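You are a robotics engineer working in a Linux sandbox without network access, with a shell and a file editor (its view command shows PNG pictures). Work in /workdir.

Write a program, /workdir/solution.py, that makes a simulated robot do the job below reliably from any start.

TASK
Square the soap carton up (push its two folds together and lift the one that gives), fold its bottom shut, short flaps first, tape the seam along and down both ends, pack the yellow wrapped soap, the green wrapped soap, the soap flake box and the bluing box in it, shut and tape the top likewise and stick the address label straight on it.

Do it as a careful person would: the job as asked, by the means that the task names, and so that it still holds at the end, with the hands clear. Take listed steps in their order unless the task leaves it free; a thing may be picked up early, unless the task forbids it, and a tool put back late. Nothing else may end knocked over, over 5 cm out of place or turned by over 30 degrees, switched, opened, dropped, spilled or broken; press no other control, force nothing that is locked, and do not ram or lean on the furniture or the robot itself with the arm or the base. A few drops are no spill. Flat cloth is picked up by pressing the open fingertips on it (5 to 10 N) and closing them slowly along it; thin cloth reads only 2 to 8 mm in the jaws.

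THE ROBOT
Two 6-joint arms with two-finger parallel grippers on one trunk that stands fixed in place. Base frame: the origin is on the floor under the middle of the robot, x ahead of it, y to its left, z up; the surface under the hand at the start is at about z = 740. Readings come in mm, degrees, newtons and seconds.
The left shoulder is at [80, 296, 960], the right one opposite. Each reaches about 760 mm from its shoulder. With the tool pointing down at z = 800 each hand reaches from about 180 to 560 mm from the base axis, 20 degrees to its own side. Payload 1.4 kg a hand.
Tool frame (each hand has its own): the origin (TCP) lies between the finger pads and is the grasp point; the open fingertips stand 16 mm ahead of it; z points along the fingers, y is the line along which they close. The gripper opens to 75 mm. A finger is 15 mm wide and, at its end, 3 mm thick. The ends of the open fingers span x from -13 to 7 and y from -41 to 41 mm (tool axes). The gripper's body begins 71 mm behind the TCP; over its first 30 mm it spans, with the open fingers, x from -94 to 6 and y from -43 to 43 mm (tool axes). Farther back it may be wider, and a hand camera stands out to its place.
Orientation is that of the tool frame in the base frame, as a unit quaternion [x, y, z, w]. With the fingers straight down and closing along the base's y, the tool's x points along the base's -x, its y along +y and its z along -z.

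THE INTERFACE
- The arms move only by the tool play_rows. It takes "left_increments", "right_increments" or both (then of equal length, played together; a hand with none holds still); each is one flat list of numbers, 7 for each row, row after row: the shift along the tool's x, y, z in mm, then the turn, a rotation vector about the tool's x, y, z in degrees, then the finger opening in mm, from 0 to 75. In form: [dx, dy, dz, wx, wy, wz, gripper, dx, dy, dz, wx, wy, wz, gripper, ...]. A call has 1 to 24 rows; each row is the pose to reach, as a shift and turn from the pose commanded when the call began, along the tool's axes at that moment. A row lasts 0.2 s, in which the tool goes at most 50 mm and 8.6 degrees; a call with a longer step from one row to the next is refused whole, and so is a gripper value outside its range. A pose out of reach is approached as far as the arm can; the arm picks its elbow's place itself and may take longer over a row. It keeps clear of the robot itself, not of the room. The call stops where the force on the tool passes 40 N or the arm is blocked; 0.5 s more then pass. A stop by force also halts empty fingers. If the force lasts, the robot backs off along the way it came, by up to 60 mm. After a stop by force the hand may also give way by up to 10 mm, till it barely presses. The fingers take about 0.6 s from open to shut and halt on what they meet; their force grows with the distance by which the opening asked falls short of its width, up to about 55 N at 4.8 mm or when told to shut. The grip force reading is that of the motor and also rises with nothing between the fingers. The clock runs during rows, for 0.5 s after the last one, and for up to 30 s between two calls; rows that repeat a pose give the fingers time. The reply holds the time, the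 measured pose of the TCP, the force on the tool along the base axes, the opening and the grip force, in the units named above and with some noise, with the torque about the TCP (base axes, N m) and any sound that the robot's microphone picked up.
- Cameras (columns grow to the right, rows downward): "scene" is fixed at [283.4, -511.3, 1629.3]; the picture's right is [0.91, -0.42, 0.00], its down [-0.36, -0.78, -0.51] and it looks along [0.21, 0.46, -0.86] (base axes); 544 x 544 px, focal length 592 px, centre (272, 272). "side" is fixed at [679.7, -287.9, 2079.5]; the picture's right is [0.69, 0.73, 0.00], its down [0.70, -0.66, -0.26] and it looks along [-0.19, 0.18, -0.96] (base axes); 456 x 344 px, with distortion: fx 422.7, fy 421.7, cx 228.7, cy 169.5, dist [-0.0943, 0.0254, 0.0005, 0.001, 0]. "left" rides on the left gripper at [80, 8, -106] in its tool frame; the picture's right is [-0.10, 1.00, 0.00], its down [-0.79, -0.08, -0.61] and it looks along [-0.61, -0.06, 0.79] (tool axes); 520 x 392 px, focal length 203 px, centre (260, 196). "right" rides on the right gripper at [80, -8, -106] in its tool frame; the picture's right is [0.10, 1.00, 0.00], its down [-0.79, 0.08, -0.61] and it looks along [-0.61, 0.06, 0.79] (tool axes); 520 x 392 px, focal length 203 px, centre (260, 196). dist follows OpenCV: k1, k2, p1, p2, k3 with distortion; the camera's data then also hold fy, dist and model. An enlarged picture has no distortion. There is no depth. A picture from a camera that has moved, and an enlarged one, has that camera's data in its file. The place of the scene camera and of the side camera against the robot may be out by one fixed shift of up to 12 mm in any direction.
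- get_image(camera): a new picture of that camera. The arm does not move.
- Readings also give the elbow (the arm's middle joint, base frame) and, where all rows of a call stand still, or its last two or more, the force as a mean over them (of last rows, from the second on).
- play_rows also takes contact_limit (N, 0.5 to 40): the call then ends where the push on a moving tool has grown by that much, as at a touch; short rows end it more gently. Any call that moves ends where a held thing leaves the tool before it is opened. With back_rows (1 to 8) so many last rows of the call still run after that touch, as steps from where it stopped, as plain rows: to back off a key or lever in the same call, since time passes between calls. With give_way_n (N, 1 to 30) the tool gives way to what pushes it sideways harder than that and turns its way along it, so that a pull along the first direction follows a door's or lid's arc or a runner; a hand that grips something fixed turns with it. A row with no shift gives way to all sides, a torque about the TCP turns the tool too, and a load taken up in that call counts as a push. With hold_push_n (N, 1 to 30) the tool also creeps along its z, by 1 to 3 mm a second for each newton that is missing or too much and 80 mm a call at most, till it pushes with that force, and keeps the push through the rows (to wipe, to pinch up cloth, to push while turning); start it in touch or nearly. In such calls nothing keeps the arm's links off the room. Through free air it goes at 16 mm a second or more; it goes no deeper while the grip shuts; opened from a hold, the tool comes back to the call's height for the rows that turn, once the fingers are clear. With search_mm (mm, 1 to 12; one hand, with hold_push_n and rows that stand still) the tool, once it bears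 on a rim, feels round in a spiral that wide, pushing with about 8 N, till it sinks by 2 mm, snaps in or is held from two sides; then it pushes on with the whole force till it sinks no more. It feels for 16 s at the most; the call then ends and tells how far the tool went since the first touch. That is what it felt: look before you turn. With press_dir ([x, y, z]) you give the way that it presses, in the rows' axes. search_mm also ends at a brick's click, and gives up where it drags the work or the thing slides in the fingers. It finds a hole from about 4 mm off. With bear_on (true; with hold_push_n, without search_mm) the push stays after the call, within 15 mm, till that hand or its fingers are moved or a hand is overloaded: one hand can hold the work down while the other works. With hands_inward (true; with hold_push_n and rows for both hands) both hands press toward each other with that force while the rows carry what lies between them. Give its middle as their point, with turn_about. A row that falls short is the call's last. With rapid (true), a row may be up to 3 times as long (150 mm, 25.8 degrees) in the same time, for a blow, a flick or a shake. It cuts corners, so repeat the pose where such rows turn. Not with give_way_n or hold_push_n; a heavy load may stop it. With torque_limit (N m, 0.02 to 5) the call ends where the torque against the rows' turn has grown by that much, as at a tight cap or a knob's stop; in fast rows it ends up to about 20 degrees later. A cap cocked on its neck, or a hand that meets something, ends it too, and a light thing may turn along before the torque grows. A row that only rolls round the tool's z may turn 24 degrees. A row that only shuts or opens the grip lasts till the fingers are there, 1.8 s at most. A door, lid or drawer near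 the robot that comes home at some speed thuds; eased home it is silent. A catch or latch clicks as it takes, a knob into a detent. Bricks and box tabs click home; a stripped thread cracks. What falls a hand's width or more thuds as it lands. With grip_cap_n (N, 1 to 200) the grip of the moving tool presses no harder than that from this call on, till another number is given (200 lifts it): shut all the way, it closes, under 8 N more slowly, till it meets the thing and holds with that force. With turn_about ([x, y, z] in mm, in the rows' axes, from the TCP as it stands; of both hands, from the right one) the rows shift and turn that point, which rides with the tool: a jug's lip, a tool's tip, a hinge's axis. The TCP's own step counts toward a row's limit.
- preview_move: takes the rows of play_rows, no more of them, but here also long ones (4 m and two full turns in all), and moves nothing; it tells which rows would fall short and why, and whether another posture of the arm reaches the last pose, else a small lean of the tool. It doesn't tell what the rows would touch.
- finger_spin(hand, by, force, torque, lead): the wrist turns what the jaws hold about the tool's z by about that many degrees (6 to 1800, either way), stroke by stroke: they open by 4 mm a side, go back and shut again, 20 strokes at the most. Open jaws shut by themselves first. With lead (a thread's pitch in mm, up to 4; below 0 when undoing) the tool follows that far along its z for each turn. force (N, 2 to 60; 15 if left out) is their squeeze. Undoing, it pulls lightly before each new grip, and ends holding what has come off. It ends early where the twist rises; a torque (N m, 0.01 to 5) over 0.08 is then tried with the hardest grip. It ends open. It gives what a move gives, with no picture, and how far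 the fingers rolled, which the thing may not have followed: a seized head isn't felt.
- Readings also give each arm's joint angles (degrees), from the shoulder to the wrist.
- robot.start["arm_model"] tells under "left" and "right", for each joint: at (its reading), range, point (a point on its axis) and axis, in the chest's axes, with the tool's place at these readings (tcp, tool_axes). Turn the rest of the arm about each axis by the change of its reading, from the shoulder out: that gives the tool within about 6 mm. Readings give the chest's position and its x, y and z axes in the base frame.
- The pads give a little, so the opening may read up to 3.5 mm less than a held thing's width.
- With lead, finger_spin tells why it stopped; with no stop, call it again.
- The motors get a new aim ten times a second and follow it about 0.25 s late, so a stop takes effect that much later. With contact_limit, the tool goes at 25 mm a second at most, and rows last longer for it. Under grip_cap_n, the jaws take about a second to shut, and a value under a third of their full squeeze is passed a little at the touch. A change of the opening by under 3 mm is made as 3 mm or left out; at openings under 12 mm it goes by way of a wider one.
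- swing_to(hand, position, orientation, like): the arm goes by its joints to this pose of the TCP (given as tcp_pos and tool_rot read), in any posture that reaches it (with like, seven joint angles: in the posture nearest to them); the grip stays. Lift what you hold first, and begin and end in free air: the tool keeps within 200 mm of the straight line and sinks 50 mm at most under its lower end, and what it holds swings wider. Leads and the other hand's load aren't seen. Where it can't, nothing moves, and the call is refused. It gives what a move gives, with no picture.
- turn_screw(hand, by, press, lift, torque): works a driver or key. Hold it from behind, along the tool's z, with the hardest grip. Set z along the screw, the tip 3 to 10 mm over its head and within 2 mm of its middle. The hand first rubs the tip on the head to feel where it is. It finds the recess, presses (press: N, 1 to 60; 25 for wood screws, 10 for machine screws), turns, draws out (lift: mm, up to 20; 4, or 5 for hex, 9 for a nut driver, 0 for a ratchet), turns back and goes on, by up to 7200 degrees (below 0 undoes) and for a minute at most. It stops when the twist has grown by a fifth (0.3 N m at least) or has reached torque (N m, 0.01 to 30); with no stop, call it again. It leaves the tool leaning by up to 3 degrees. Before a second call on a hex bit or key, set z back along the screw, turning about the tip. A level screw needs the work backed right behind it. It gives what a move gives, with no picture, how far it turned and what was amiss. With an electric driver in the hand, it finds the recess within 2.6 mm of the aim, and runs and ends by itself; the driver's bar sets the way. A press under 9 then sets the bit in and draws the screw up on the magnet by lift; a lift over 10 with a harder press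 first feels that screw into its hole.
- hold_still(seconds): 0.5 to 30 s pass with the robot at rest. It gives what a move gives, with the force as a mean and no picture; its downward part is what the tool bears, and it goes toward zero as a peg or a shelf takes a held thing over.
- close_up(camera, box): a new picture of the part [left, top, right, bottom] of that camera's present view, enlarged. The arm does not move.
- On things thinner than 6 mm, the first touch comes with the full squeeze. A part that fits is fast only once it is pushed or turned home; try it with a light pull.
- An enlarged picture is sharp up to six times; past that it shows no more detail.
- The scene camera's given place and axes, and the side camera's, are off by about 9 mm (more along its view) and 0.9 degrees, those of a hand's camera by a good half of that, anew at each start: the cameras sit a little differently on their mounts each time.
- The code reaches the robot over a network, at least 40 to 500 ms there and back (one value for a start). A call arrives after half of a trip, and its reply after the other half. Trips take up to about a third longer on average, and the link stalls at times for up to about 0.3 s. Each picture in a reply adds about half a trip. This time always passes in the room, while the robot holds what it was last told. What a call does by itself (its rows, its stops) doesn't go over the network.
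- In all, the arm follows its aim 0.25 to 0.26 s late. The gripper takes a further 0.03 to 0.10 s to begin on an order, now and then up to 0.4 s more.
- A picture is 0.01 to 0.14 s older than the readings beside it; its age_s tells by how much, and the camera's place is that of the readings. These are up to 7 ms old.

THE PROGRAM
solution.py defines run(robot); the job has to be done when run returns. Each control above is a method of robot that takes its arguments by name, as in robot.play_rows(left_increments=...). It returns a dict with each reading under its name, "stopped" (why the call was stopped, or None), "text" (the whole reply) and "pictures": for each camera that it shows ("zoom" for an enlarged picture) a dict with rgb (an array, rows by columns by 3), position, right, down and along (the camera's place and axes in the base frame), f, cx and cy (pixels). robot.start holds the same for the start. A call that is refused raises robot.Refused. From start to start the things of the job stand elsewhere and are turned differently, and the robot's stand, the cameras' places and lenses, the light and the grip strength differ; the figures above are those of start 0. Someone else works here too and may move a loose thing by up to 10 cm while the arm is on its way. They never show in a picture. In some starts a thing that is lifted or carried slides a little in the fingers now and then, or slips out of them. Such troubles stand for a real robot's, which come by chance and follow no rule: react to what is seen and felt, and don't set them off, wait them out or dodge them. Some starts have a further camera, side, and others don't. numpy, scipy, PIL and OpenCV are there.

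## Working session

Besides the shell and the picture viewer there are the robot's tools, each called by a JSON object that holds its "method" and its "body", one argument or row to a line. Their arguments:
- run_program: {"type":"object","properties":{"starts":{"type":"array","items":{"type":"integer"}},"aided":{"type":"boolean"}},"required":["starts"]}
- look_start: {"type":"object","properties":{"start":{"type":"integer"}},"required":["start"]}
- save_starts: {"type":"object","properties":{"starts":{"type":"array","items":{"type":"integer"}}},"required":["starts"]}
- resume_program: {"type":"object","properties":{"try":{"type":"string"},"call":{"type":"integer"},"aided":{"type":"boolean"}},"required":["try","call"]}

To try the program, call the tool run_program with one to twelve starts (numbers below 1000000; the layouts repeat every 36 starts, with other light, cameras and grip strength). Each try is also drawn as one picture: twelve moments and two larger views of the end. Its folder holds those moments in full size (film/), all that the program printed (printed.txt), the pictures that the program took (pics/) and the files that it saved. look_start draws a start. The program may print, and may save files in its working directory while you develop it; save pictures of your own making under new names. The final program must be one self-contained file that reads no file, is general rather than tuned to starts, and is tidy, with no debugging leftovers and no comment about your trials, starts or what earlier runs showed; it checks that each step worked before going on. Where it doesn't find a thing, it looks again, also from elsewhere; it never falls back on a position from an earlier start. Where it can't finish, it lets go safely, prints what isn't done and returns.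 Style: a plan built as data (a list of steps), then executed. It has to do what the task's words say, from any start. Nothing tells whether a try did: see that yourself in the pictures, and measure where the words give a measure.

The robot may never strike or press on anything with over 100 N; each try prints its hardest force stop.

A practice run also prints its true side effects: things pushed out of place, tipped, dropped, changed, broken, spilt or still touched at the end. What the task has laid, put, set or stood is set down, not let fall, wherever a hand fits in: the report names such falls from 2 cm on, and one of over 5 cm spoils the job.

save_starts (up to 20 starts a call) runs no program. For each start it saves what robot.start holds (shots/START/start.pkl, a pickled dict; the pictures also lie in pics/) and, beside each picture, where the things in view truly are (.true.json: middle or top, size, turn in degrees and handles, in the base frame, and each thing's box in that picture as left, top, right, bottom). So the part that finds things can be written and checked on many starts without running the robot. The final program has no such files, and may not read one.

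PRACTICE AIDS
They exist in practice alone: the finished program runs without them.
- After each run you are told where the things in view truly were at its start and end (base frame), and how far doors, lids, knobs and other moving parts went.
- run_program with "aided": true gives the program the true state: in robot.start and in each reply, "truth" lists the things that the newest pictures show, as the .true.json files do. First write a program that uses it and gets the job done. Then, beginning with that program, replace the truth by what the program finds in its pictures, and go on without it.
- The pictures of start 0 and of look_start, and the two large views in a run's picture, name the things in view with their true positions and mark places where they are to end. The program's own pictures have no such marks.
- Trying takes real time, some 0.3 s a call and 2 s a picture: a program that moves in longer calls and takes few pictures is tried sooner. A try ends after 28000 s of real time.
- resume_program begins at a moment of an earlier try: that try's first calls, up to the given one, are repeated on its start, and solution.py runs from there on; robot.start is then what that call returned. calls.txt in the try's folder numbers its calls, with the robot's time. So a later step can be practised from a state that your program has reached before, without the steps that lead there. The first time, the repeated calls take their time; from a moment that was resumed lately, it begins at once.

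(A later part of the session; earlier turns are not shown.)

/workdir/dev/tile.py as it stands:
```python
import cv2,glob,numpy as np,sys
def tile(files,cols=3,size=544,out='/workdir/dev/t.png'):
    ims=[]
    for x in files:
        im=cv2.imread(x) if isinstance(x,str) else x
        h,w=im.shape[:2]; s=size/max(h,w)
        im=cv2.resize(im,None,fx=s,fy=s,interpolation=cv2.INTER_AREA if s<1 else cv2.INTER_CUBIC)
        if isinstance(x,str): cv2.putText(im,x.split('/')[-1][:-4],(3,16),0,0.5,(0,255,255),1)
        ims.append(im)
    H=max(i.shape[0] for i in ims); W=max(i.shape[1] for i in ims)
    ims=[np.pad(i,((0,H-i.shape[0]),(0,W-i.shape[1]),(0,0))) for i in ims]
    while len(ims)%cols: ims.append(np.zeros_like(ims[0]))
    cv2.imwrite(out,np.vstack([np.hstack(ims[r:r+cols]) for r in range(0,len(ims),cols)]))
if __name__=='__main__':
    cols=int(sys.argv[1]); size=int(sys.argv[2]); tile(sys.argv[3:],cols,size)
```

```bash
cd /workdir && for f in sq fl fl2 tp tn e35 e36 e16; do echo "#### $f"; cat dev/$f.py; done
```

```text
#### sq
def square(rig,C,shift=60):
    PF=vec(0,7.7,3); NF=vec(0,cos(20),sin(20)); spin={'left':0,'right':0}
    def at(h,v,z,lean,point):
        R=C.R@rx(lean)@DOWN; R=R@turn(spin[h]*NF*vec(1,SIDE[h],1))
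        return Pose(C((0,v,z))-R@point,R)
    L=lambda v,z,lean,F=(0,0,0): pushing('left',at('left',v,z,lean,TIP),C.R@vec(*F))
    R=lambda v,z,lean,F=(0,0,0): pushing('right',at('right',v,z,lean,PF),C.R@vec(*F),PF)
    ll,rl,h=-32,0,36
    rig.follow({'left':rig.joint_path('left',L(135,120,ll))+[L(135,8,ll)],'right':rig.joint_path('right',R(-308,120,rl))+[R(-308,20,rl)]},{'left':0,'right':0})
    rig.follow({'left':[L(128,2,ll),L(122,0,ll,(0,-6,-8)),L(122,0,ll,(0,-7,-12)),L(122,0,ll,(0,-7,-12))],'right':[R(-297,13,rl,(0,0,-2)),R(-290,13,rl,(0,4,-1)),R(-290,13,rl,(0,7,0)),R(-288,h,rl,(0,8,2))]},step=8)
    F=22
    rig.follow({'left':[L(122,0,ll,(0,-F*.9,-12))],'right':[R(-286,h,rl,(0,F,0))]},step=10,spin=3,rest=1)
    def corner(b,th,push,along=0):
        spin['right']=np.interp(th,(20,70),(0,S))
        return R(b-170*cos(th)-3*sin(th),7.5+170*sin(th),np.interp(th,(35,65,90,135),(0,-25,-28,-36)),(0,push*cos(th)+along*sin(th),-push*sin(th)+along*cos(th)))
    def sc(s):
        nonlocal S; S=s
        return min(15,min(rig.room('right',corner(-114-shift,t,0)) for t in (70,90,110,135)))-abs(s)/20
    S=0; S=best_of(range(-60,61,10),sc)
    lp,rp=[],[]
    for th in range(15,91,5):
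        f=np.interp(th,(10,25,45,90),(20,13,6,3)); d=np.interp(th,(55,90),(0,shift))
        lp.append(L(124-d+np.interp(th,(45,55),(0,5)),np.interp(th,(45,55),(0,11)),ll,(0,-f*cos(th)-1.5,np.interp(th,(40,50),(-6,0))))); rp.append(corner(-114-d,th,f,1.3))
    rig.follow({'left':lp,'right':rp+[corner(-114-shift,90,6,1.3)]},step=14,spin=4); st(rig,'90')
    rig.go('left',L(140-shift,15,ll),L(180,120,ll),L(300,160,-10))
    rig.go('right',*[corner(-114-shift,t,5,1.3) for t in np.linspace(95,137,8)],step=14); st(rig,'top')
    rig.reply=rig.robot.hold_still(seconds=7)
    rig.go('right',*[corner(-114-shift,t,3,0) for t in np.linspace(137,88,8)],corner(-114-shift,88,0).shifted((0,-15,25)),step=20)
    rig.go('right',Pose(C((0,-260-shift,200)),DOWN))
def pinch_pose(K,h,u,w,al,phi,gap=0,F=0,up=0):
    """closed tips on a short wall; phi: 0 = fingers lean from above, 90 = from the robot's side"""
    v=K.R[:,1]; n=SIDE[h]*v; fwd=np.cross(v,UP); t=fwd*sin(phi)-UP*cos(phi)
    R=tool_axes(n*cos(al)+t*sin(al),np.cross(v,t))
    P=Pose(K((u,0,w))-n*(123.5+gap+1.5)-R@TIP,R)
    return pushing(h,P,F*n+up*UP)
#### fl
def short_plan(rig,box,obstacles=()):
    out={}
    for h in HANDS:
        s=-SIDE[h]
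        def pose(x,a,gap=0,h=h,s=s):
            toward,left,spin=blend(x[:9],a,(0,70,131))
            return on_flap(box,h,a,np.interp(a,(0,90),(66,58)),x[9],leaning(box,toward,s*left,spin),gap,75,-s)
        def f(x,pose=pose,h=h):
            return [Stance({h:pose(x,a,g)},carton_blocks(box,{'far':0,'near':0,h:a},solid=False),{h:75}) for a,g in ((0,15),(0,0),(35,0),(70,0),(100,0),(131,0))]
        x,w=tune(rig,f,[0,25,0, 0,15,0, 0,0,0, -35],[15,15,20,12,12,12,8,3,3,10],obstacles); log('short',h,x,round(w,1))
        out[h]=functools.partial(pose,x)
    return out
def fold_short(rig,box,crease):
    P=short_plan(rig,box); blocks=carton_blocks(box,dict.fromkeys(FLAPS,0))
    travel(rig,{h:P[h](0,20) for h in HANDS},blocks,{h:75 for h in HANDS})
    push=lambda h,a: pushing(h,P[h](a),flap_push(box,h,a,60),vec(0,SIDE[h]*39,14))
    rig.follow({h:[push(h,a) for a in np.linspace(0,131,14)] for h in HANDS},step=20,rest=1); true_box(rig,tag='131'); st(rig)
    rig.follow({h:[P[h](131)] for h in HANDS},{h:crease for h in HANDS},rest=8); true_box(rig,tag='pinch'); st(rig)
    rig.follow({h:[P[h](131)] for h in HANDS},{h:75 for h in HANDS},rest=2)
    rig.follow({h:[P[h](a) for a in (115,100,85,70)] for h in HANDS},step=25,rest=1); true_box(rig,tag='off')
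def far_plan(rig,box,obstacles=()):
    def poses(x,a,gap=0):
        wall=flap_frame(box,'near',0)
        return {'left':on_flap(box,'far',a,64,x[6],leaning(box,*blend(x[:6],a,(0,90))),gap),
                'right':touching(leaning(box,*x[7:10]),wall((BOARD/2,-x[6],-12)),wall.R[:,0],gap)}
    f=lambda x:[Stance(poses(x,a,g),carton_blocks(box,dict(far=a,near=0,left=90,right=90))) for a,g in ((0,15),(0,0),(45,0),(90,0))]
    x,w=tune(rig,f,[25,45,-30, 15,30,-30, 60, -50,-15,0],[15,20,40,15,20,40,10,15,20,30],obstacles); log('far',x,round(w,1))
    return functools.partial(poses,x),x[6]
def near_plan(rig,box,left,obstacles=()):
    def pose(x,a,gap=0,flat=0):
        toward,lf,spin=blend(x[:6],a,(0,90))
        return on_flap(box,'near',a,63,x[6],leaning(box,toward*(1-flat),lf,spin*(1-flat)+90*flat),gap,45,1)
    def hold(x,gap=0): return on_flap(box,'far',90,63,min(x[7],100),leaning(box,0,x[8],-90),gap,45,1)
    def f(x):
        W=lambda a: carton_blocks(box,dict(far=90,near=a))
        return [Stance({'left':left,'right':pose(x,a,g,k)},W(a),{'right':45}) for a,g,k in ((0,15,0),(0,0,0),(45,0,0),(90,0,0),(90,0,1))]+[Stance({'left':hold(x),'right':pose(x,90,0,1)},W(90),{'left':45,'right':45})]
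    x,w=tune(rig,f,[-35,-25,90, -10,-25,90, -30, 92,38],[15,20,10,10,15,5,20,5,10],obstacles); log('near',x,round(w,1))
    return functools.partial(pose,x),functools.partial(hold,x)
def fold_long(job,box):
    rig=job.rig
    P,y=far_plan(rig,box); blocks=carton_blocks(box,dict(far=0,near=0,left=88,right=88))
    travel(rig,P(0,18),blocks,{h:0 for h in HANDS})
    def push(a):
        p=P(a); F=flap_push(box,'far',a,64); H=-(F@box.R[:,0])*box.R[:,0]
        return {'left':pushing('left',p['left'],F-0.3*np.linalg.norm(F)*flap_frame(box,'far',a).R[:,2]*(a<60)),'right':pushing('right',p['right'],.7*H)}
    for a0,a1 in ((0,30),(30,60),(60,90)):
        ps=[push(a) for a in np.linspace(a0,a1,4)]
        rig.follow({h:[p[h] for p in ps] for h in HANDS},step=15,rest=1); K,D=true_box(rig,tag=a1); st(rig)
    rig.follow({'left':[pushing('left',P(90)['left'],-11*UP)],'right':[P(90,20)['right']]},rest=1); K,D=true_box(rig,tag='B'); shot(job,K.p+vec(0,0,60))
    Q,hold=near_plan(rig,box,P(90)['left'])
    travel(rig,{'right':Q(0,15)},carton_blocks(box,dict(far=90,near=0)),{'right':45})
    pt=vec(0,23,14)
    for a0,a1 in ((0,45),(45,90)):
        rig.go('right',*[pushing('right',Q(a),flap_push(box,'near',a,63)-UP*min(2,a/15),pt) for a in np.linspace(a0,a1,6)],step=15,rest=1); true_box(rig,tag=a1); st(rig)
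    rig.go('right',pushing('right',Q(90,0,1),-12*UP),step=10,spin=4,rest=1); true_box(rig,tag='right straddles'); shot(job,K.p+vec(0,0,60))
    rig.go('left',P(90,25)['left'])
    travel(rig,{'left':hold(20)},carton_blocks(box,dict(far=90,near=90)),{'left':45})
    rig.go('left',hold(0),pushing('left',hold(0),-12*UP),step=15,rest=1)
    rig.go('right',Q(90,40,1),rest=1); true_box(rig,tag='left straddles'); st(rig); shot(job,K.p+vec(0,0,60)); job.hold=hold(0)
#### fl2
def flap_grip(box,flap,a,x,back=0):
    tilt,r,along=x; F=flap_frame(box,flap,a); side=box.R[:,1]
    R=tool_axes(-side*cos(tilt)-F.R[:,2]*sin(tilt),-F.R[:,2])
    return Pose(F((0,0,r))+along*side-back*R[:,2],R)
def grip_plan(rig,box,flap,others,obstacles=()):
    f=lambda x:[Stance({'left':flap_grip(box,flap,a,x,b)},carton_blocks(box,others),{'left':o}) for a,b,o in ((0,45,30),(0,0,30),(35,0,4),(70,0,4),(42,45,30))]
    x,w=tune(rig,f,[20,62,96],[15,3,2],obstacles); log('grip',flap,x,round(w,1))
    if rig is R0X: why(f(x))
    return lambda a,b=0: flap_grip(box,flap,a,x,b)
R0X=None
def crease_long(job,box,flap,angles):
    rig=job.rig; others={f:a for f,a in angles.items() if f!=flap}; P=grip_plan(rig,box,flap,others)
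    travel(rig,{'left':P(0,50)},carton_blocks(box,angles),{'left':32})
    rig.go('left',P(0),step=15,rest=1); rig.settle('left',P(0),tries=1); rig.go('left',P(0),grip=0,rest=3); st(rig,'grip'); assert rig.opening('left')>1
    axis=flap_frame(box,flap,0).R[:,1]
    def wound(a,M): 
        p=pushing('left',P(a),-3.5*UP); return Pose(p.p,turn(-axis*M)@p.R)
    rig.go('left',wound(0,0),*[wound(a,3) for a in np.linspace(7,35,5)],step=15,spin=7,rest=1); true_box(rig,tag=35)
    rig.go('left',*[wound(a,3) for a in np.linspace(42,72,5)],step=15,spin=7,rest=2); K,D=true_box(rig,tag=72); st(rig); shot(job,K.p+vec(0,60,60),300)
    rig.reply=rig.robot.hold_still(seconds=3)
    rig.go('left',P(60),P(45),step=15,spin=8); rig.set_grip('left',25,rest=2); rig.go('left',P(45,50),step=20); K,D=true_box(rig,tag='free'); return standing(K)
def straddle(box,x,height,opening=0):
    R=leaning(box,0,x[1],-90); return Pose(box((0,x[0],LONG_HINGE+BOARD/2+height))-R@vec(-5,0,15),R)
def press_long(job,box):
    rig=job.rig
    f=lambda x:[Stance({'left':straddle(box,x,h)},carton_blocks(box,dict(far=a,near=a)) if a==90 else [],{'left':o}) for h,a,o in ((85,45,75),(0,90,45))]
    x,w=tune(rig,f,[80,38],[5,10]); log('straddle',x,w); job.sx=x
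    travel(rig,{'left':straddle(box,x,85)},carton_blocks(box,dict(far=45,near=45)),{'left':75})
    rig.go('left',straddle(box,x,55),pushing('left',straddle(box,x,30),-4*UP),step=15,rest=1); true_box(rig,tag='half')
    rig.go('left',pushing('left',straddle(box,x,0),-12*UP),grip=55,step=10,rest=3); K,D=true_box(rig,tag='pressed'); st(rig); shot(job,K.p+vec(0,0,60),350); job.box=standing(K)
#### tp
def true_gun(rig,cams=('right','scene')):
    for cam in cams:
        g=truth(rig,cam,quiet=True).get('red tape gun')
        if g: log('  GUN',g['centre'],g['yaw'],g['tilt']); return Pose(g['centre'],rz(g['yaw']+.55))@Pose((141.5,-50.5,0))
def gun_blocks(G): return [Block(G@Pose((-141.5,50.5,0)),(307,125,58))]
def take(rig,P,blocks,opening=52):
    up=P.shifted(-62*P.R[:,2])
    travel(rig,{'right':up},blocks,{'right':opening},rest=1); rig.settle('right',up)
    d=rig.aim['right'].p-rig.pose('right').p
    rig.go('right',P.shifted(d*(1,1,0)),step=18,rest=1); rig.settle('right',P); st(rig,'at')
    rig.set_grip('right',0,rest=4)
def gp(job,G,F=(0,0,0)):
    P=pushing('right',G@job.T,vec(0,0,GUN_WEIGHT),job.T.inv()(GUN_MIDDLE))
    return pushing('right',P,job.box.R@vec(*F),job.T.inv().p)
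def tg(job,tag='',size=260):
    rig=job.rig; G=rig.pose('right')@job.T.inv(); r=shot(job,G.p,size); D=things(r)
    g=D.get('red tape gun',{}); K=box_of(D); L=job.box.inv()@G
    log(tag,'roller',L.p-(0,0,52.25),'rise %.1f'%(-heading((-L.R[1,0],L.R[2,0]))),'mid',G((-141.5,50.5,0)),'true',g.get('centre'),g.get('tilt'),'F',job.box.R.T@rig.force('right'),'box',None if K is None else job.box.inv()(K.p),{''.join(w[0] for w in k.split()): t['now'] for k, t in sorted(D.items()) if 'flap' in k and abs(t['now']) > 1},[l for l in rig.reply['text'].split('\n') if not l.startswith(('left_', 'right_', 'chest', 'time')) and 'allow a turn' not in l])
    for k,t in D.items():
        if 'tape' in k and 'gun' not in k: log('    ',t)
def rl(job,tag=''):
    rig=job.rig; L=job.box.inv()@rig.pose('right')@job.T.inv()
    log(tag,'roller',L.p-(0,0,52.25),'rise %.1f'%(-heading((-L.R[1,0],L.R[2,0]))),'F',job.box.R.T@rig.force('right'),[l for l in rig.reply['text'].split('\n') if not l.startswith(('left_', 'right_', 'chest', 'time')) and 'allow a turn' not in l]); return L.p-(0,0,52.25)
def spy(job,X,size=200,cam='left'):
    rig=job.rig; v=View(dict(rgb=np.zeros((392,520,3),np.uint8),position=(0,0,0),right=(1,0,0),down=(0,1,0),along=(0,0,1),f=203,cx=260,cy=196),cam); v.pose=rig.pose(cam)@rig.mounts[cam]
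    u=v.project(X); r=min(190,size/2*203/np.linalg.norm(X-v.pose.p)); u=np.clip(u,r,(520-r,392-r)); return rig.look(cam,(u[0]-r,u[1]-r,u[0]+r,u[1]+r))
def far_hold(box,x,gap=0): return touching(leaning(box,*x[1:4]),box((66,105*np.tanh(x[0]/105),52.25)),UP,gap)
def hold_plan(job):
    box=job.box; W=carton_blocks(box,dict(far=90,near=90))
    def f(x):
        return [Stance({'left':far_hold(box,x),'right':G@job.T},W,{'right':22},placed(G,GUN_BALLS)) for y,h,r in ((40,12,85),(123,12,46),(136,-48,42),(190,25,50)) for G in [gun_at(box,y,h,r)]]
    x,w=tune(job.rig,f,(60,40,40,-60),[60,25,25,40]); log('hold',x,w); return x
def tape_first(job):
    rig=job.rig; box=job.box; A=lambda y,h,r,F=(0,0,0): gp(job,gun_at(box,y,h-3,r),F)
    S=straddle(box,job.sx,0); r=86
    rig.go('right',A(-160,-48,r),A(-140,-48,r),step=15)
    rig.follow({'right':[A(-135,-48,r,(0,6,0))],'left':[pushing('left',S,box.R@vec(0,-2.5,-12))]},step=10,rest=1); y0=rl(job,'wall')[1]
    rig.go('right',A(y0,-18,r,(0,6,0)),step=10); rl(job,'up')
    rig.follow({'right':[A(y0,18,r,(0,4.5,0))]},step=5); rl(job,'over')
    rig.follow({'right':[A(y0+23,24,r)],'left':[pushing('left',S,-12*UP)]},step=10); rl(job,'back')
    rig.go('right',A(y0+25,12,r,(0,0.5,-5)),step=8); rl(job,'down')
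    rig.go('right',A(-25,12,90,(0,.5,-5)),step=14); job.top=rl(job,'mid')[2]; job.y0=y0; true_box(rig)
def tape_second(job):
    rig=job.rig; box=job.box; A=lambda y,h,r,F=(0,0,0): gp(job,gun_at(box,y,h-3+job.top-12,r),F)
    x=hold_plan(job); W=carton_blocks(box,dict(far=90,near=90))
    rig.go('left',straddle(box,job.sx,20),step=25)
    travel(rig,{'left':far_hold(box,x,22)},W,{'left':0})
    rig.go('left',far_hold(box,x),pushing('left',far_hold(box,x),-9*UP),step=12,rest=1); st(rig,'hold')
    rig.go('right',A(40,12,85,(0,.5,-5)),A(112,12,48,(0,.5,-5)),step=14); rl(job,'end'); true_box(rig)
    y1=job.y0+270
    rig.go('right',A(y1+2,12,42,(0,.5,-4)),step=5); rl(job,'drop')
    rig.go('right',A(y1+3,-7,42),step=8); rl(job,'level')
    rig.follow({'right':[A(y1,-7,42,(0,-5.5,0))],'left':[pushing('left',far_hold(box,x),box.R@vec(0,2,-9))]},step=8,rest=1); rl(job,'wall'); true_box(rig)
    rig.go('right',A(y1,-48,42,(0,-5.5,0)),step=10); rl(job,'down'); true_box(rig)
    rig.follow({'right':[A(y1+12,-48,42),A(y1+55,35,52)],'left':[pushing('left',far_hold(box,x),-9*UP)]},step=20); rl(job,'cut')
    rig.go('left',far_hold(box,x,25),step=25); true_box(rig)
def lay_gun(job,blocks):
    rig=job.rig; G=job.G
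    travel(rig,{'right':gp(job,G.shifted((0,0,50)))},blocks)
    rig.go('right',gp(job,G.shifted((0,0,8))),(G@job.T).shifted((0,0,-1)),step=10,rest=1); st(rig,'laid')
    rig.set_grip('right',52); rig.held['right']=np.zeros((0,4)); P=G@job.T; rig.go('right',P.shifted(-70*P.R[:,2]),step=25); job.G=true_gun(rig)
#### tn
def pinch_pose(axis,h,x,gap=0):
    al,phi,ga=x; n=-SIDE[h]*axis.R[:,1]; t=axis.R@vec(sin(phi),0,-cos(phi))
    R=tool_axes(-n*cos(al)+t*sin(al),np.cross(axis.R[:,1],t))@rz(-SIDE[h]*ga)
    return touching(R,axis.p+n*123.5,n,gap)
def pinch_plan(rig,axes,obstacles=()):
    X={}
    for h in HANDS:
        f=lambda x:[Stance({h:pinch_pose(a,h,x,g)},[Block(a,(330,247,330))]) for a,g in [(axes[0],20),(axes[-1],20)]+[(a,0) for a in axes]]
        X[h],w=tune(rig,f,[48,50,30],[8,25,8],obstacles); log('pinch',h,X[h],round(w,1),pinch_pose(axes[0],h,X[h]).R[:,0]@axes[0].R[:,1]*-SIDE[h])
    return lambda a,gap=0,F=0,up=0:{h:pushing(h,pinch_pose(a,h,X[h],gap),F*SIDE[h]*a.R[:,1]+up*UP) for h in HANDS}
def both(rig,ps,**k): return rig.follow({h:[p[h] for p in ps] for h in HANDS},**k)
def between(a,b,n): return [a.towards(b,k) for k in np.linspace(0,1,n)]
def flip1(job,K,goal):
    rig=job.rig; L=standing(K); A=L@Pose((-36,0,-12)); top=TABLE+208
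    at=lambda F,x,z: Pose((*F((x,0,0))[:2],z),F.R)
    keys=[A,at(A,12,TABLE+135),at(A,40,TABLE+180),at(A,70,top),at(goal,-12,top+5),at(goal,-12,TABLE+171)]
    P=pinch_plan(rig,keys)
    travel(rig,P(A,22),[Block(K,(275,247,177))],{h:0 for h in HANDS})
    both(rig,[P(A,2),P(A,0,4)],step=8,rest=1); st(rig,'pinch')
    both(rig,[P(k,0,4,.7) for k in keys[:4]],step=12,rest=4); true_box(rig,tag='swung')
    both(rig,[P(k,0,4,.7) for k in between(keys[3],keys[4],6)],step=15,spin=3,rest=2); true_box(rig,tag='carried')
    both(rig,[P(keys[5],0,4,0)],step=8,rest=1); true_box(rig,tag='down')
    both(rig,[P(keys[5],22)],step=12,rest=1); true_box(rig,tag='free')
def flip2(job,box):
    rig=job.rig; w=-14; A=box@Pose((w,0,-40))
    at=lambda x,z: Pose((*box((x,0,0))[:2],TABLE+z),box.R)
    keys=[A,at(w+22,122),at(w+55,142),at(w+58,160),at(-60,160),at(-30,134),at(-w-8,104),at(-w,92)]
    P=pinch_plan(rig,keys)
    travel(rig,P(A,22),carton_blocks(box,dict(far=90,near=90)),{h:0 for h in HANDS})
    both(rig,[P(A,2),P(A,0,4)],step=8,rest=1); st(rig,'pinch')
    both(rig,[P(k,0,4,.7) for k in keys[1:4]],step=10,rest=6); true_box(rig,tag='swung'); shot(job,box.p,500)
    both(rig,[P(keys[4],0,4,.7)],step=15,rest=3); true_box(rig,tag='back')
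    both(rig,[P(k,0,4,.3) for k in keys[5:]],step=8,rest=1); true_box(rig,tag='down')
    both(rig,[P(keys[-1],22)],step=12,rest=1); K,D=true_box(rig,tag='free'); shot(job,box.p,500); job.box=standing(K)
#### e35
def s_short(job): pass
def s_move(job):
    rig=job.rig; K,D=true_box(rig); box=standing(K); blocks=carton_blocks(box,dict(far=0,near=0,left=88,right=88))
    goal=Pose((420,-175,box.p[2]),rz(35))
    hold=lambda b,x: Pose(b((-86.75,x[0],LONG_HINGE+64)),leaning(b,0,x[1],-90))
    x,w=tune(rig,lambda x:[Stance({'left':hold(b,x)}) for b in (box,goal)],[60,45],[15,15]); log(x,w)
    G=Pose((409+13,-486,769),rz(10.5))@Pose((141.5,-50.5,0)); T=gun_grasp(222,0,0)
    travel(rig,{'left':hold(box,x).shifted((0,25,40)),'right':(G@T).shifted((0,0,70))},blocks+gun_blocks(G),{'left':40,'right':52})
    rig.go('left',hold(box,x),step=15); rig.set_grip('left',0,rest=4)
    rig.go('left',*[hold(box.towards(goal,k),x) for k in (.25,.5,.75,1)],step=12,rest=1); rig.settle('left',hold(goal,x)); rig.set_grip('left',40); rig.go('left',hold(goal,x).shifted((0,25,40)))
    G=true_gun(rig); take(rig,G@T,blocks); job.G0=G
    M=Pose(G(GUN_MIDDLE)); G2=M@Pose((0,-10,0),rz(35))@M.inv()@G
    rig.go('right',(G@T).shifted((0,0,3)),(G2@T).shifted((0,0,3)),G2@T,step=15,spin=6,rest=1); rig.set_grip('right',52); rig.go('right',(G2@T).shifted((0,0,70))); job.G=true_gun(rig)
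    log(inverse('right',job.G@gun_grasp(178,10,1)))
def s_long(job):
    P=job.rig.aim['left']; job.rig.go('left',P.shifted(-45*P.R[:,2]))
    K,D=true_box(job.rig); box=crease_long(job,standing(K),'far',dict(far=0,near=0,left=88,right=88))
    job.box=crease_long(job,box,'near',dict(far=43,near=0,left=88,right=88))
def s_press(job): press_long(job,job.box)
def s_take(job):
    rig=job.rig; box=job.box; blocks=carton_blocks(box,dict(far=90,near=90)); G=true_gun(rig); job.G=G
    take(rig,G@gun_grasp(178,10,1),blocks); job.T=G.inv()@rig.pose('right'); log('T',job.T.p,turn_of(gun_grasp(178,10,1).R.T@job.T.R))
    rig.go('right',gp(job,G.shifted((0,0,60))),step=20)
    rig.held['right']=placed(job.T.inv(),GUN_BALLS)
    travel(rig,{'right':gp(job,gun_at(box,-165,-40,86))},blocks,rest=2); tg(job,'ready',500)
def s_first(job): tape_first(job)
def s_second(job): tape_second(job); shot(job,job.box((0,0,50)),420)
def run(robot): dev_run(robot,[s_short,s_move,s_long,s_press,s_take,s_first,s_second])
#### e36
def s_second(job): pass
def s_lay(job):
    rig=job.rig; box=job.box; A=lambda y,h,r,F=(0,0,0): gp(job,gun_at(box,y,h-3,r),F); blocks=carton_blocks(box,dict(far=90,near=90))
    rig.go('right',A(160,65,80),step=25); rl(job,'cut')
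    rig.go('right',A(60,70,90),step=35); rl(job,'cut')
    travel(rig,{'left':Pose(box((20,215,-20)),leaning(box,0,72,-90))},blocks,{'left':75},rest=1); spy(job,box((0,123,20)),160)
    lay_gun(job,blocks)
def s_flip2(job): flip2(job,standing(true_box(job.rig)[0]))
def run(robot): dev_run(robot,[s_second,s_lay,s_flip2])
#### e16
def s_square(job):
    rig=job.rig; C,a,D=true_carton(rig,('scene','right')); square(rig,C,40)
def s_flip1(job):
    rig=job.rig; K,D=true_box(rig,tag='squared')
    P=lambda dz=0,dx=0,**k: {h:[pinch_pose(K,h,-36,-15,50,50,**k).shifted(vec(0,0,dz)+K.R[:,0]*dx)] for h in HANDS}
    rig.follow({h:rig.joint_path(h,p[0]) for h,p in P(60,gap=50).items()})
    rig.follow(P(gap=12),rest=1)
    rig.follow(P(F=4),step=8,rest=1); st(rig,'pinch')
    for dz,dx in ((60,10),(100,30),(120,45),(135,60),(150,60)):
        rig.follow(P(dz,dx,F=3.5,up=.6),step=10,rest=3); true_box(rig,tag=dz)
    st(rig,'top'); shot(job,K.p+vec(0,0,100))
    for dz,dx in ((120,60),(110,60),(100,60),(95,60)):
        rig.follow(P(dz,dx,F=3.5,up=.3),step=10,rest=1); true_box(rig,tag=dz)
    rig.follow(P(dz,dx,gap=25),step=10,rest=1); true_box(rig,tag='free'); shot(job,K.p+vec(0,0,100))
def run(robot): dev_run(robot,[s_square,s_flip1])
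```

```bash
cd /workdir && cat src/c_calib.py; ls runs/051_start0 runs/051_start0/film; cat runs/051_start0/log.txt | cut -c1-250; tail -20 runs/051_start0/calls.txt | cut -c1-200
```

```text
# ---------------------------------------------------------------- pictures

class View:
    """A picture with the pose of its camera (axes: right, down, along)."""

    def __init__(self, picture, camera, pose=None):
        self.rgb, self.camera = picture["rgb"], camera
        self.f, self.centre = picture["f"], vec(picture["cx"], picture["cy"])
        axes = np.column_stack([picture[k] for k in ("right", "down", "along")])
        self.told = Pose(picture["position"], Rotation.from_matrix(axes).as_matrix())
        self.pose = pose or self.told
        self.free = np.ones(self.rgb.shape[:2], np.uint8)

    def project(self, points):
        """Array indices (column, row) of points; those behind the camera land far outside."""
        local = (np.asarray(points, float) - self.pose.p) @ self.pose.R
        depth = local[..., 2:]
        pixels = self.centre - 0.5 + self.f * local[..., :2] / np.maximum(depth, 5)
        return np.where(depth > 5, pixels, -1e4)

    def rays(self, pixels):
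        flat = (np.asarray(pixels, float) + 0.5 - self.centre) / self.f
        return np.concatenate([flat, np.ones_like(flat[..., :1])], -1) @ self.pose.R.T

    def on_level(self, pixels, z):
        rays = self.rays(pixels)
        return self.pose.p + rays * (z - self.pose.p[2]) / np.minimum(rays[..., 2:], -1e-3)

    def sample(self, image, points, smooth=cv2.INTER_LINEAR):
        """Values of an image of this view at a two-dimensional array of points."""
        pixels = np.clip(self.project(points), -1e4, 1e4).astype(np.float32)
        return cv2.remap(image, pixels[..., 0], pixels[..., 1], smooth)

    def sees(self, points):
        return self.sample(self.free, points, cv2.INTER_NEAREST) > 0


def level_grid(xs, ys, z):
    x, y = np.meshgrid(xs, ys, indexing="ij")
    return np.stack([x, y, np.full_like(x, z)], -1)


# ---------------------------------------------------------------- self-calibration

FINGERTIPS = np.array([[7, -39.8, 15.7], [7, 39.8, 15.7]])
GRIPPER_OUTLINE = ([[85, 290], [120, 225], [192, 155], [224, 160], [224, 290]],
                   [[296, 290], [296, 160], [328, 155], [400, 225], [445, 290]],
                   [[85, 258], [445, 258], [440, 340], [410, 392], [110, 392], [85, 340]])


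def find_fingertips(views):
    """Pixels of both open fingertips: they are the part that is colourless in every view."""
    colour = np.percentile([v.rgb[140:230].astype(np.float32) @ vec(1.5, 0, -1) for v in views], 70, axis=0)
    colour = cv2.resize(colour.astype(np.float32), None, fx=4, fy=4, interpolation=cv2.INTER_CUBIC)
    tips = []
    for first, last in ((170, 245), (275, 350)):
        part = colour[:, 4 * first:4 * last]
        dark = part < (np.percentile(part[-80:], 15) + np.median(part[:80])) / 2
        labels = cv2.connectedComponents(dark.astype(np.uint8))[1]
        rows, columns = np.nonzero(labels == np.bincount(labels[-1][labels[-1] > 0]).argmax())
        top = rows.min()
        tips.append([first + (columns[rows < top + 10].mean() + 0.5) / 4, 140 + top / 4])
    return np.array(tips) - 0.5


def table_features(view, step=1.5):
    """SIFT features of the view as seen from straight above: pixels, places, descriptors."""
    xs, ys = np.arange(140, 860, step), np.arange(-660, 480, step)
    grid = level_grid(xs, ys, TABLE + 18)
    grey = view.sample(cv2.cvtColor(view.rgb, cv2.COLOR_RGB2GRAY), grid, cv2.INTER_CUBIC)
    sharp = (grid - view.pose.p) @ view.pose.R[:, 2] < 2.8 * view.f
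    usable = cv2.erode((view.sees(grid) & sharp).astype(np.uint8), np.ones((11, 11)))
    sift = cv2.SIFT_create(contrastThreshold=0.008, edgeThreshold=12)
    keys = {k.pt: k for k in sift.detect(grey, usable)}.values()
    keys = sorted(keys, key=lambda k: -k.response)[:1100]
    for key in keys:
        key.angle = 0
    keys, looks = sift.compute(grey, keys)
    if len(keys) < 20:
        return None
    cells = np.array([k.pt for k in keys]) - 0.25
    places = grid[0, 0] + step * np.column_stack([cells[:, 1], cells[:, 0], 0 * cells[:, 0]])
    return view.project(places), places, np.sqrt(looks / (looks.sum(1, keepdims=True) + 1e-6))


def match_features(view_a, a, view_b, b):
    """Index pairs of features that look alike, lie near each other and fit one camera motion."""
    distance = 2 - 2 * a[2] @ b[2].T
    rows = np.arange(len(distance))
    best = distance.argmin(1)
    first, mutual = distance[rows, best], distance.argmin(0)[best] == rows
    distance[rows, best] = 9
    near = np.linalg.norm(a[1] - b[1][best], axis=1) < 140
    rows = rows[mutual & near & (first < 0.7 * distance.min(1)) & (first < 0.28)]
    if len(rows) < 10:
        return []
    flat_a = (a[0][rows] - view_a.centre) / view_a.f
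    flat_b = (b[0][best[rows]] - view_b.centre) / view_b.f
    fits = cv2.findEssentialMat(flat_a, flat_b, np.eye(3), cv2.RANSAC, 0.99, 0.006, 200)[1]
    if fits is None or fits.sum() < 10:
        return []
    return [(i, best[i]) for i in rows[fits[:, 0] > 0]]


def feature_tracks(views):
    """Points seen in several views: for each sighting its view, point and pixel; first guesses."""
    found = [table_features(view) for view in views]
    parent = {}

    def root(key):
        while parent.setdefault(key, key) != key:
            key = parent[key]
        return key

    for i, a in enumerate(found):
        for j, b in enumerate(found[:i]):
            if a and b:
                for m, n in match_features(views[i], a, views[j], b):
                    parent[root((i, m))] = root((j, n))
    groups = {}
    for key in list(parent):
        groups.setdefault(root(key), []).append(key)
    groups = [g for g in groups.values() if len({i for i, _ in g}) == len(g)]
    sightings = [(i, n, *found[i][0][m]) for n, g in enumerate(groups) for i, m in g]
    points = np.array([np.mean([found[i][1][m] for i, m in g], 0) for g in groups])
    table = np.array(sightings)
    return table[:, 0].astype(int), table[:, 1].astype(int), table[:, 2:], points


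def table_points(points, spread):
    """Which of the well-measured points lie in the lowest plane that holds many of them."""
    sure = (spread < 4) & (np.abs(points[:, 2] - TABLE) < 30)
    x, y, z = (points - vec(420, -100, TABLE)).T
    best, most = sure & False, 0
    for slope_x in np.arange(-0.03, 0.031, 0.005):
        for slope_y in np.arange(-0.02, 0.021, 0.004):
            height = z - slope_x * x - slope_y * y
            above = height[sure] - np.arange(-16, 16)[:, None]
            score = np.exp(-(above / 2) ** 2).sum(1) - ((above < -4) & (above > -16)).sum(1)
            if score.max() > most:
                best, most = sure & (np.abs(height - score.argmax() + 16) < 3), score.max()
    return best


def bundle_adjust(views, tracks, pose_of, prior, count):
    """Fits parameters and points to the sightings. pose_of(i) gives the indices of the
    parameters of view i and its pose as a function of them; prior(x) gives further residuals."""
    seen_in, seen, pixels, points = tracks
    x, points = np.zeros(count), points.copy()
    focal = np.array([v.f for v in views])[seen_in, None]
    centre = np.array([v.centre - 0.5 for v in views])[seen_in]
    on_table = np.zeros(len(points), bool)
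    for scale in (20, 20, 8, 8, 4, 2, 2, 1, 1, 0.8, 0.8, 0.7, 0.7, 0.7):
        poses, slopes = [], np.zeros((len(views), 6, count))
        for i in range(len(views)):
            indices, pose_at = pose_of(i)
            poses.append(pose_at(x[indices]))
            for k, nudge in zip(indices, 0.01 * np.eye(len(indices))):
                moved = pose_at(x[indices] + nudge)
                spin = moved.R @ poses[i].R.T
                slopes[i, :, k] = 100 * np.r_[moved.p - poses[i].p, spin[2, 1], spin[0, 2], spin[1, 0]]
        axes = np.array([p.R for p in poses])[seen_in]
        offset = points[seen] - np.array([p.p for p in poses])[seen_in]
        local = np.einsum("nji,nj->ni", axes, offset)
        depth = np.maximum(local[:, 2:], 20)
        miss = centre + focal * local[:, :2] / depth - pixels
        weight = 1 / (1 + (miss ** 2).sum(1, keepdims=True) / scale ** 2) ** 0.75 / max(0.6, scale / 2)
        lens = np.concatenate([np.tile(np.eye(2), (len(miss), 1, 1)), -(local[:, :2] / depth)[..., None]], 2)
        by_point = (weight * focal / depth)[..., None] * lens @ axes.transpose(0, 2, 1)
        by_x = np.concatenate([-by_point, np.cross(by_point, offset[:, None])], 2) @ slopes[seen_in]
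        both = np.concatenate([by_point, by_x, (weight * miss)[..., None]], 2)
        sums = np.zeros((len(points), 3, 4 + count))
        np.add.at(sums, seen, by_point.transpose(0, 2, 1) @ both)
        hold = 1 / np.where(on_table, 3.0, 30.0 if scale > 3 else 200.0) ** 2
        sums[:, :, :3] += 1e-6 * np.eye(3)
        sums[:, 2, 2] += hold
        sums[:, 2, -1] += hold * (points[:, 2] - TABLE - 18 * ~on_table)
        solved = np.linalg.solve(sums[:, :, :3], sums[:, :, 3:])
        rows = both[:, :, 3:].reshape(-1, count + 1)
        normal = rows.T @ rows - sums[:, :, 3:].reshape(-1, count + 1).T @ solved.reshape(-1, count + 1)
        extra = prior(x)
        extra = np.column_stack([100 * (prior(x + d) - extra) for d in 0.01 * np.eye(count)] + [extra])
        normal += extra.T @ extra
        step = -np.linalg.solve(normal[:count, :count], normal[:count, -1])
        x += step
        points -= solved[:, :, :-1] @ step + solved[:, :, -1]
        spread = np.sqrt(np.linalg.inv(sums[:, :, :3])[:, 2, 2])
        if scale == 0.8:
            on_table = table_points(points, spread)
    return x, points, spread, np.linalg.norm(miss, axis=1)


def nudged(pose, change):
    return Pose(pose.p + change[:3], turn(change[3:6]) @ pose.R)


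def calibrate(views, mounts):
    """Joint offsets, camera mounts and the scene camera's pose from views of the table.
    Hand views carry their joint readings as .joints; mounts are the cameras' nominal poses."""
    tips = {h: find_fingertips([v for v in views if v.camera == h]) for h in HANDS}
    lens = {v.camera: v for v in views}
    first = {"left": 0, "right": 12, "scene": 24}
    count = 30 + 6 * len(views)
    spread = np.r_[[1, 1, 1, 3, 3, 3, 3.5, 3.5, 3.5, 0.35, 0.35, 0.35] * 2, [9] * 3, [0.7] * 3,
                   [0.1, 0.04, 0.04, 0.08, 0.15, 0.15] * len(views)]

    def pose_of(i):
        view = views[i]
        start = first[view.camera]
        if view.camera == "scene":
            return np.arange(start, start + 6), lambda x: nudged(view.told, x)
        joints = view.joints + sag(view.joints)
        return (np.r_[start:start + 12, 30 + 6 * i:36 + 6 * i],
                lambda x: forward(view.camera, joints + x[:6] + x[12:]) @ nudged(mounts[view.camera], x[6:12]))

    def tip_misses(hand, x):
        local = nudged(mounts[hand], x[first[hand] + 6:first[hand] + 12]).inv()(FINGERTIPS)
        return (lens[hand].centre - 0.5 + lens[hand].f * local[:, :2] / local[:, 2:] - tips[hand]).ravel()

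    def prior(x):
        return np.concatenate([x / spread] + [tip_misses(h, x) / 0.5 for h in HANDS])

    tracks = feature_tracks(views)
    x, points, depth_spread, miss = bundle_adjust(views, tracks, pose_of, prior, count)
    for i, view in enumerate(views):
        indices, pose_at = pose_of(i)
        view.pose = pose_at(x[indices])
    good = {c: sum(int(np.sum((tracks[0] == i) & (miss < 1))) for i, v in enumerate(views) if v.camera == c)
            for c in first}
    return dict(offsets={h: x[first[h]:first[h] + 6] for h in HANDS},
                mounts={h: nudged(mounts[h], x[first[h] + 6:first[h] + 12]) for h in HANDS},
                scene=x[24:30], good=good, points=points[depth_spread < 3], x=x,
                tips=[tip_misses(h, x) for h in HANDS], miss=np.median(miss))
runs/051_start0:
calls.txt
film
film.png
log.txt
pics
printed.txt
solution.py

runs/051_start0/film:
00_129s.png
01_145s.png
02_154s.png
03_172s.png
04_182s.png
05_208s.png
06_220s.png
07_244s.png
08_259s.png
09_287s.png
10_303s.png
11_303s.png
RESTORED s_second /workdir/dev/ck/274.20_444_278.pkl 0.6
--- s_lay
cut roller [  9.2 162.   89.8] rise 82.2 F [-0.   0.7 -6.8] ['heard: snap']
cut roller [ 4.  59.3 86.3] rise 92.1 F [-2.3  0.5 -6.6] []
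  laid l t=297 p [318.1  33.3 810.8] err [ -3.3  20.6 -45.2] [9.  0.6 1.8] F [ 1.6 -0.3 -0.6] op 75.1 room 9 
  laid r t=297 p [ 418.3 -518.8  764.3] err [ 5.3 15.   0.8] [ 2.6 -1.3 -0.3] F [ 0.  -1.5  5.6] op 21.8 room 19 
  GUN [429.1, -479.3, 769.0] 43.0 0
CHECKPOINT s_lay t=302.50
--- s_flip2
  BOX  [ 488.9 -159.3  828.3] top [-12. -99.   0.] left [-99.  12.   0.] walls 89.2 {'bbf': 90.2, 'fbf': 90.2, 'lbf': 90.0}
pinch left [37.7 16.2 31.5] 6.3 0.31975357055821524
pinch right [ 88.7  59.5 -23.4] 101.1 -0.3962474149030445
139 267.5 s play_rows
140 267.9 s get_image
141 270.5 s play_rows
142 271.9 s play_rows
143 272.2 s get_image
144 272.7 s close_up
145 274.2 s hold_still
146 276.5 s play_rows
147 278.2 s play_rows
148 284.6 s play_rows
149 286.9 s play_rows
150 287.2 s close_up
151 293.3 s play_rows
152 294.6 s play_rows
153 297.3 s play_rows
154 299.2 s play_rows
155 300.6 s play_rows
156 301.0 s get_image
157 302.5 s hold_still
158 302.8 s get_image
```

```bash
cd /workdir && cat runs/051_start0/printed.txt | cut -c1-300; python3 dev/tile.py 3 500 runs/051_start0/film/07* runs/051_start0/film/08* runs/051_start0/film/09* runs/051_start0/film/10* runs/051_start0/pics/*zoom*.png | tail -1; ls runs/051_start0/pics | tail
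```

```text
Traceback (most recent call last):
  File "solution.py", line 1112, in run
    def run(robot): dev_run(robot,[s_second,s_lay,s_flip2])
                    ~~~~~~~^^^^^^^^^^^^^^^^^^^^^^^^^^^^^^^^
  File "solution.py", line 973, in dev_run
    log('---', s.__name__); s(job); checkpoint(job, s.__name__)
                            ~^^^^^
  File "solution.py", line 1111, in s_flip2
    def s_flip2(job): flip2(job,standing(true_box(job.rig)[0]))
                      ~~~~~^^^^^^^^^^^^^^^^^^^^^^^^^^^^^^^^^^^^
  File "solution.py", line 1098, in flip2
    travel(rig,P(A,22),carton_blocks(box,dict(far=90,near=90)),{h:0 for h in HANDS})
    ~~~~~~^^^^^^^^^^^^^^^^^^^^^^^^^^^^^^^^^^^^^^^^^^^^^^^^^^^^^^^^^^^^^^^^^^^^^^^^^^
  File "solution.py", line 770, in travel
    rows[hand] = row_joints(hand, spaces[hand].way(at[hand], ends[hand]), step)
                                  ~~~~~~~~~~~~~~~~^^^^^^^^^^^^^^^^^^^^^^
  File "solution.py", line 727, in way
    raise Trouble(f"no free way for the {self.hand} hand")
<run_path>.Trouble: no free way for the left hand
186_zoom.json
186_zoom.png
193_right.json
193_right.png
196_scene.json
196_scene.png
```

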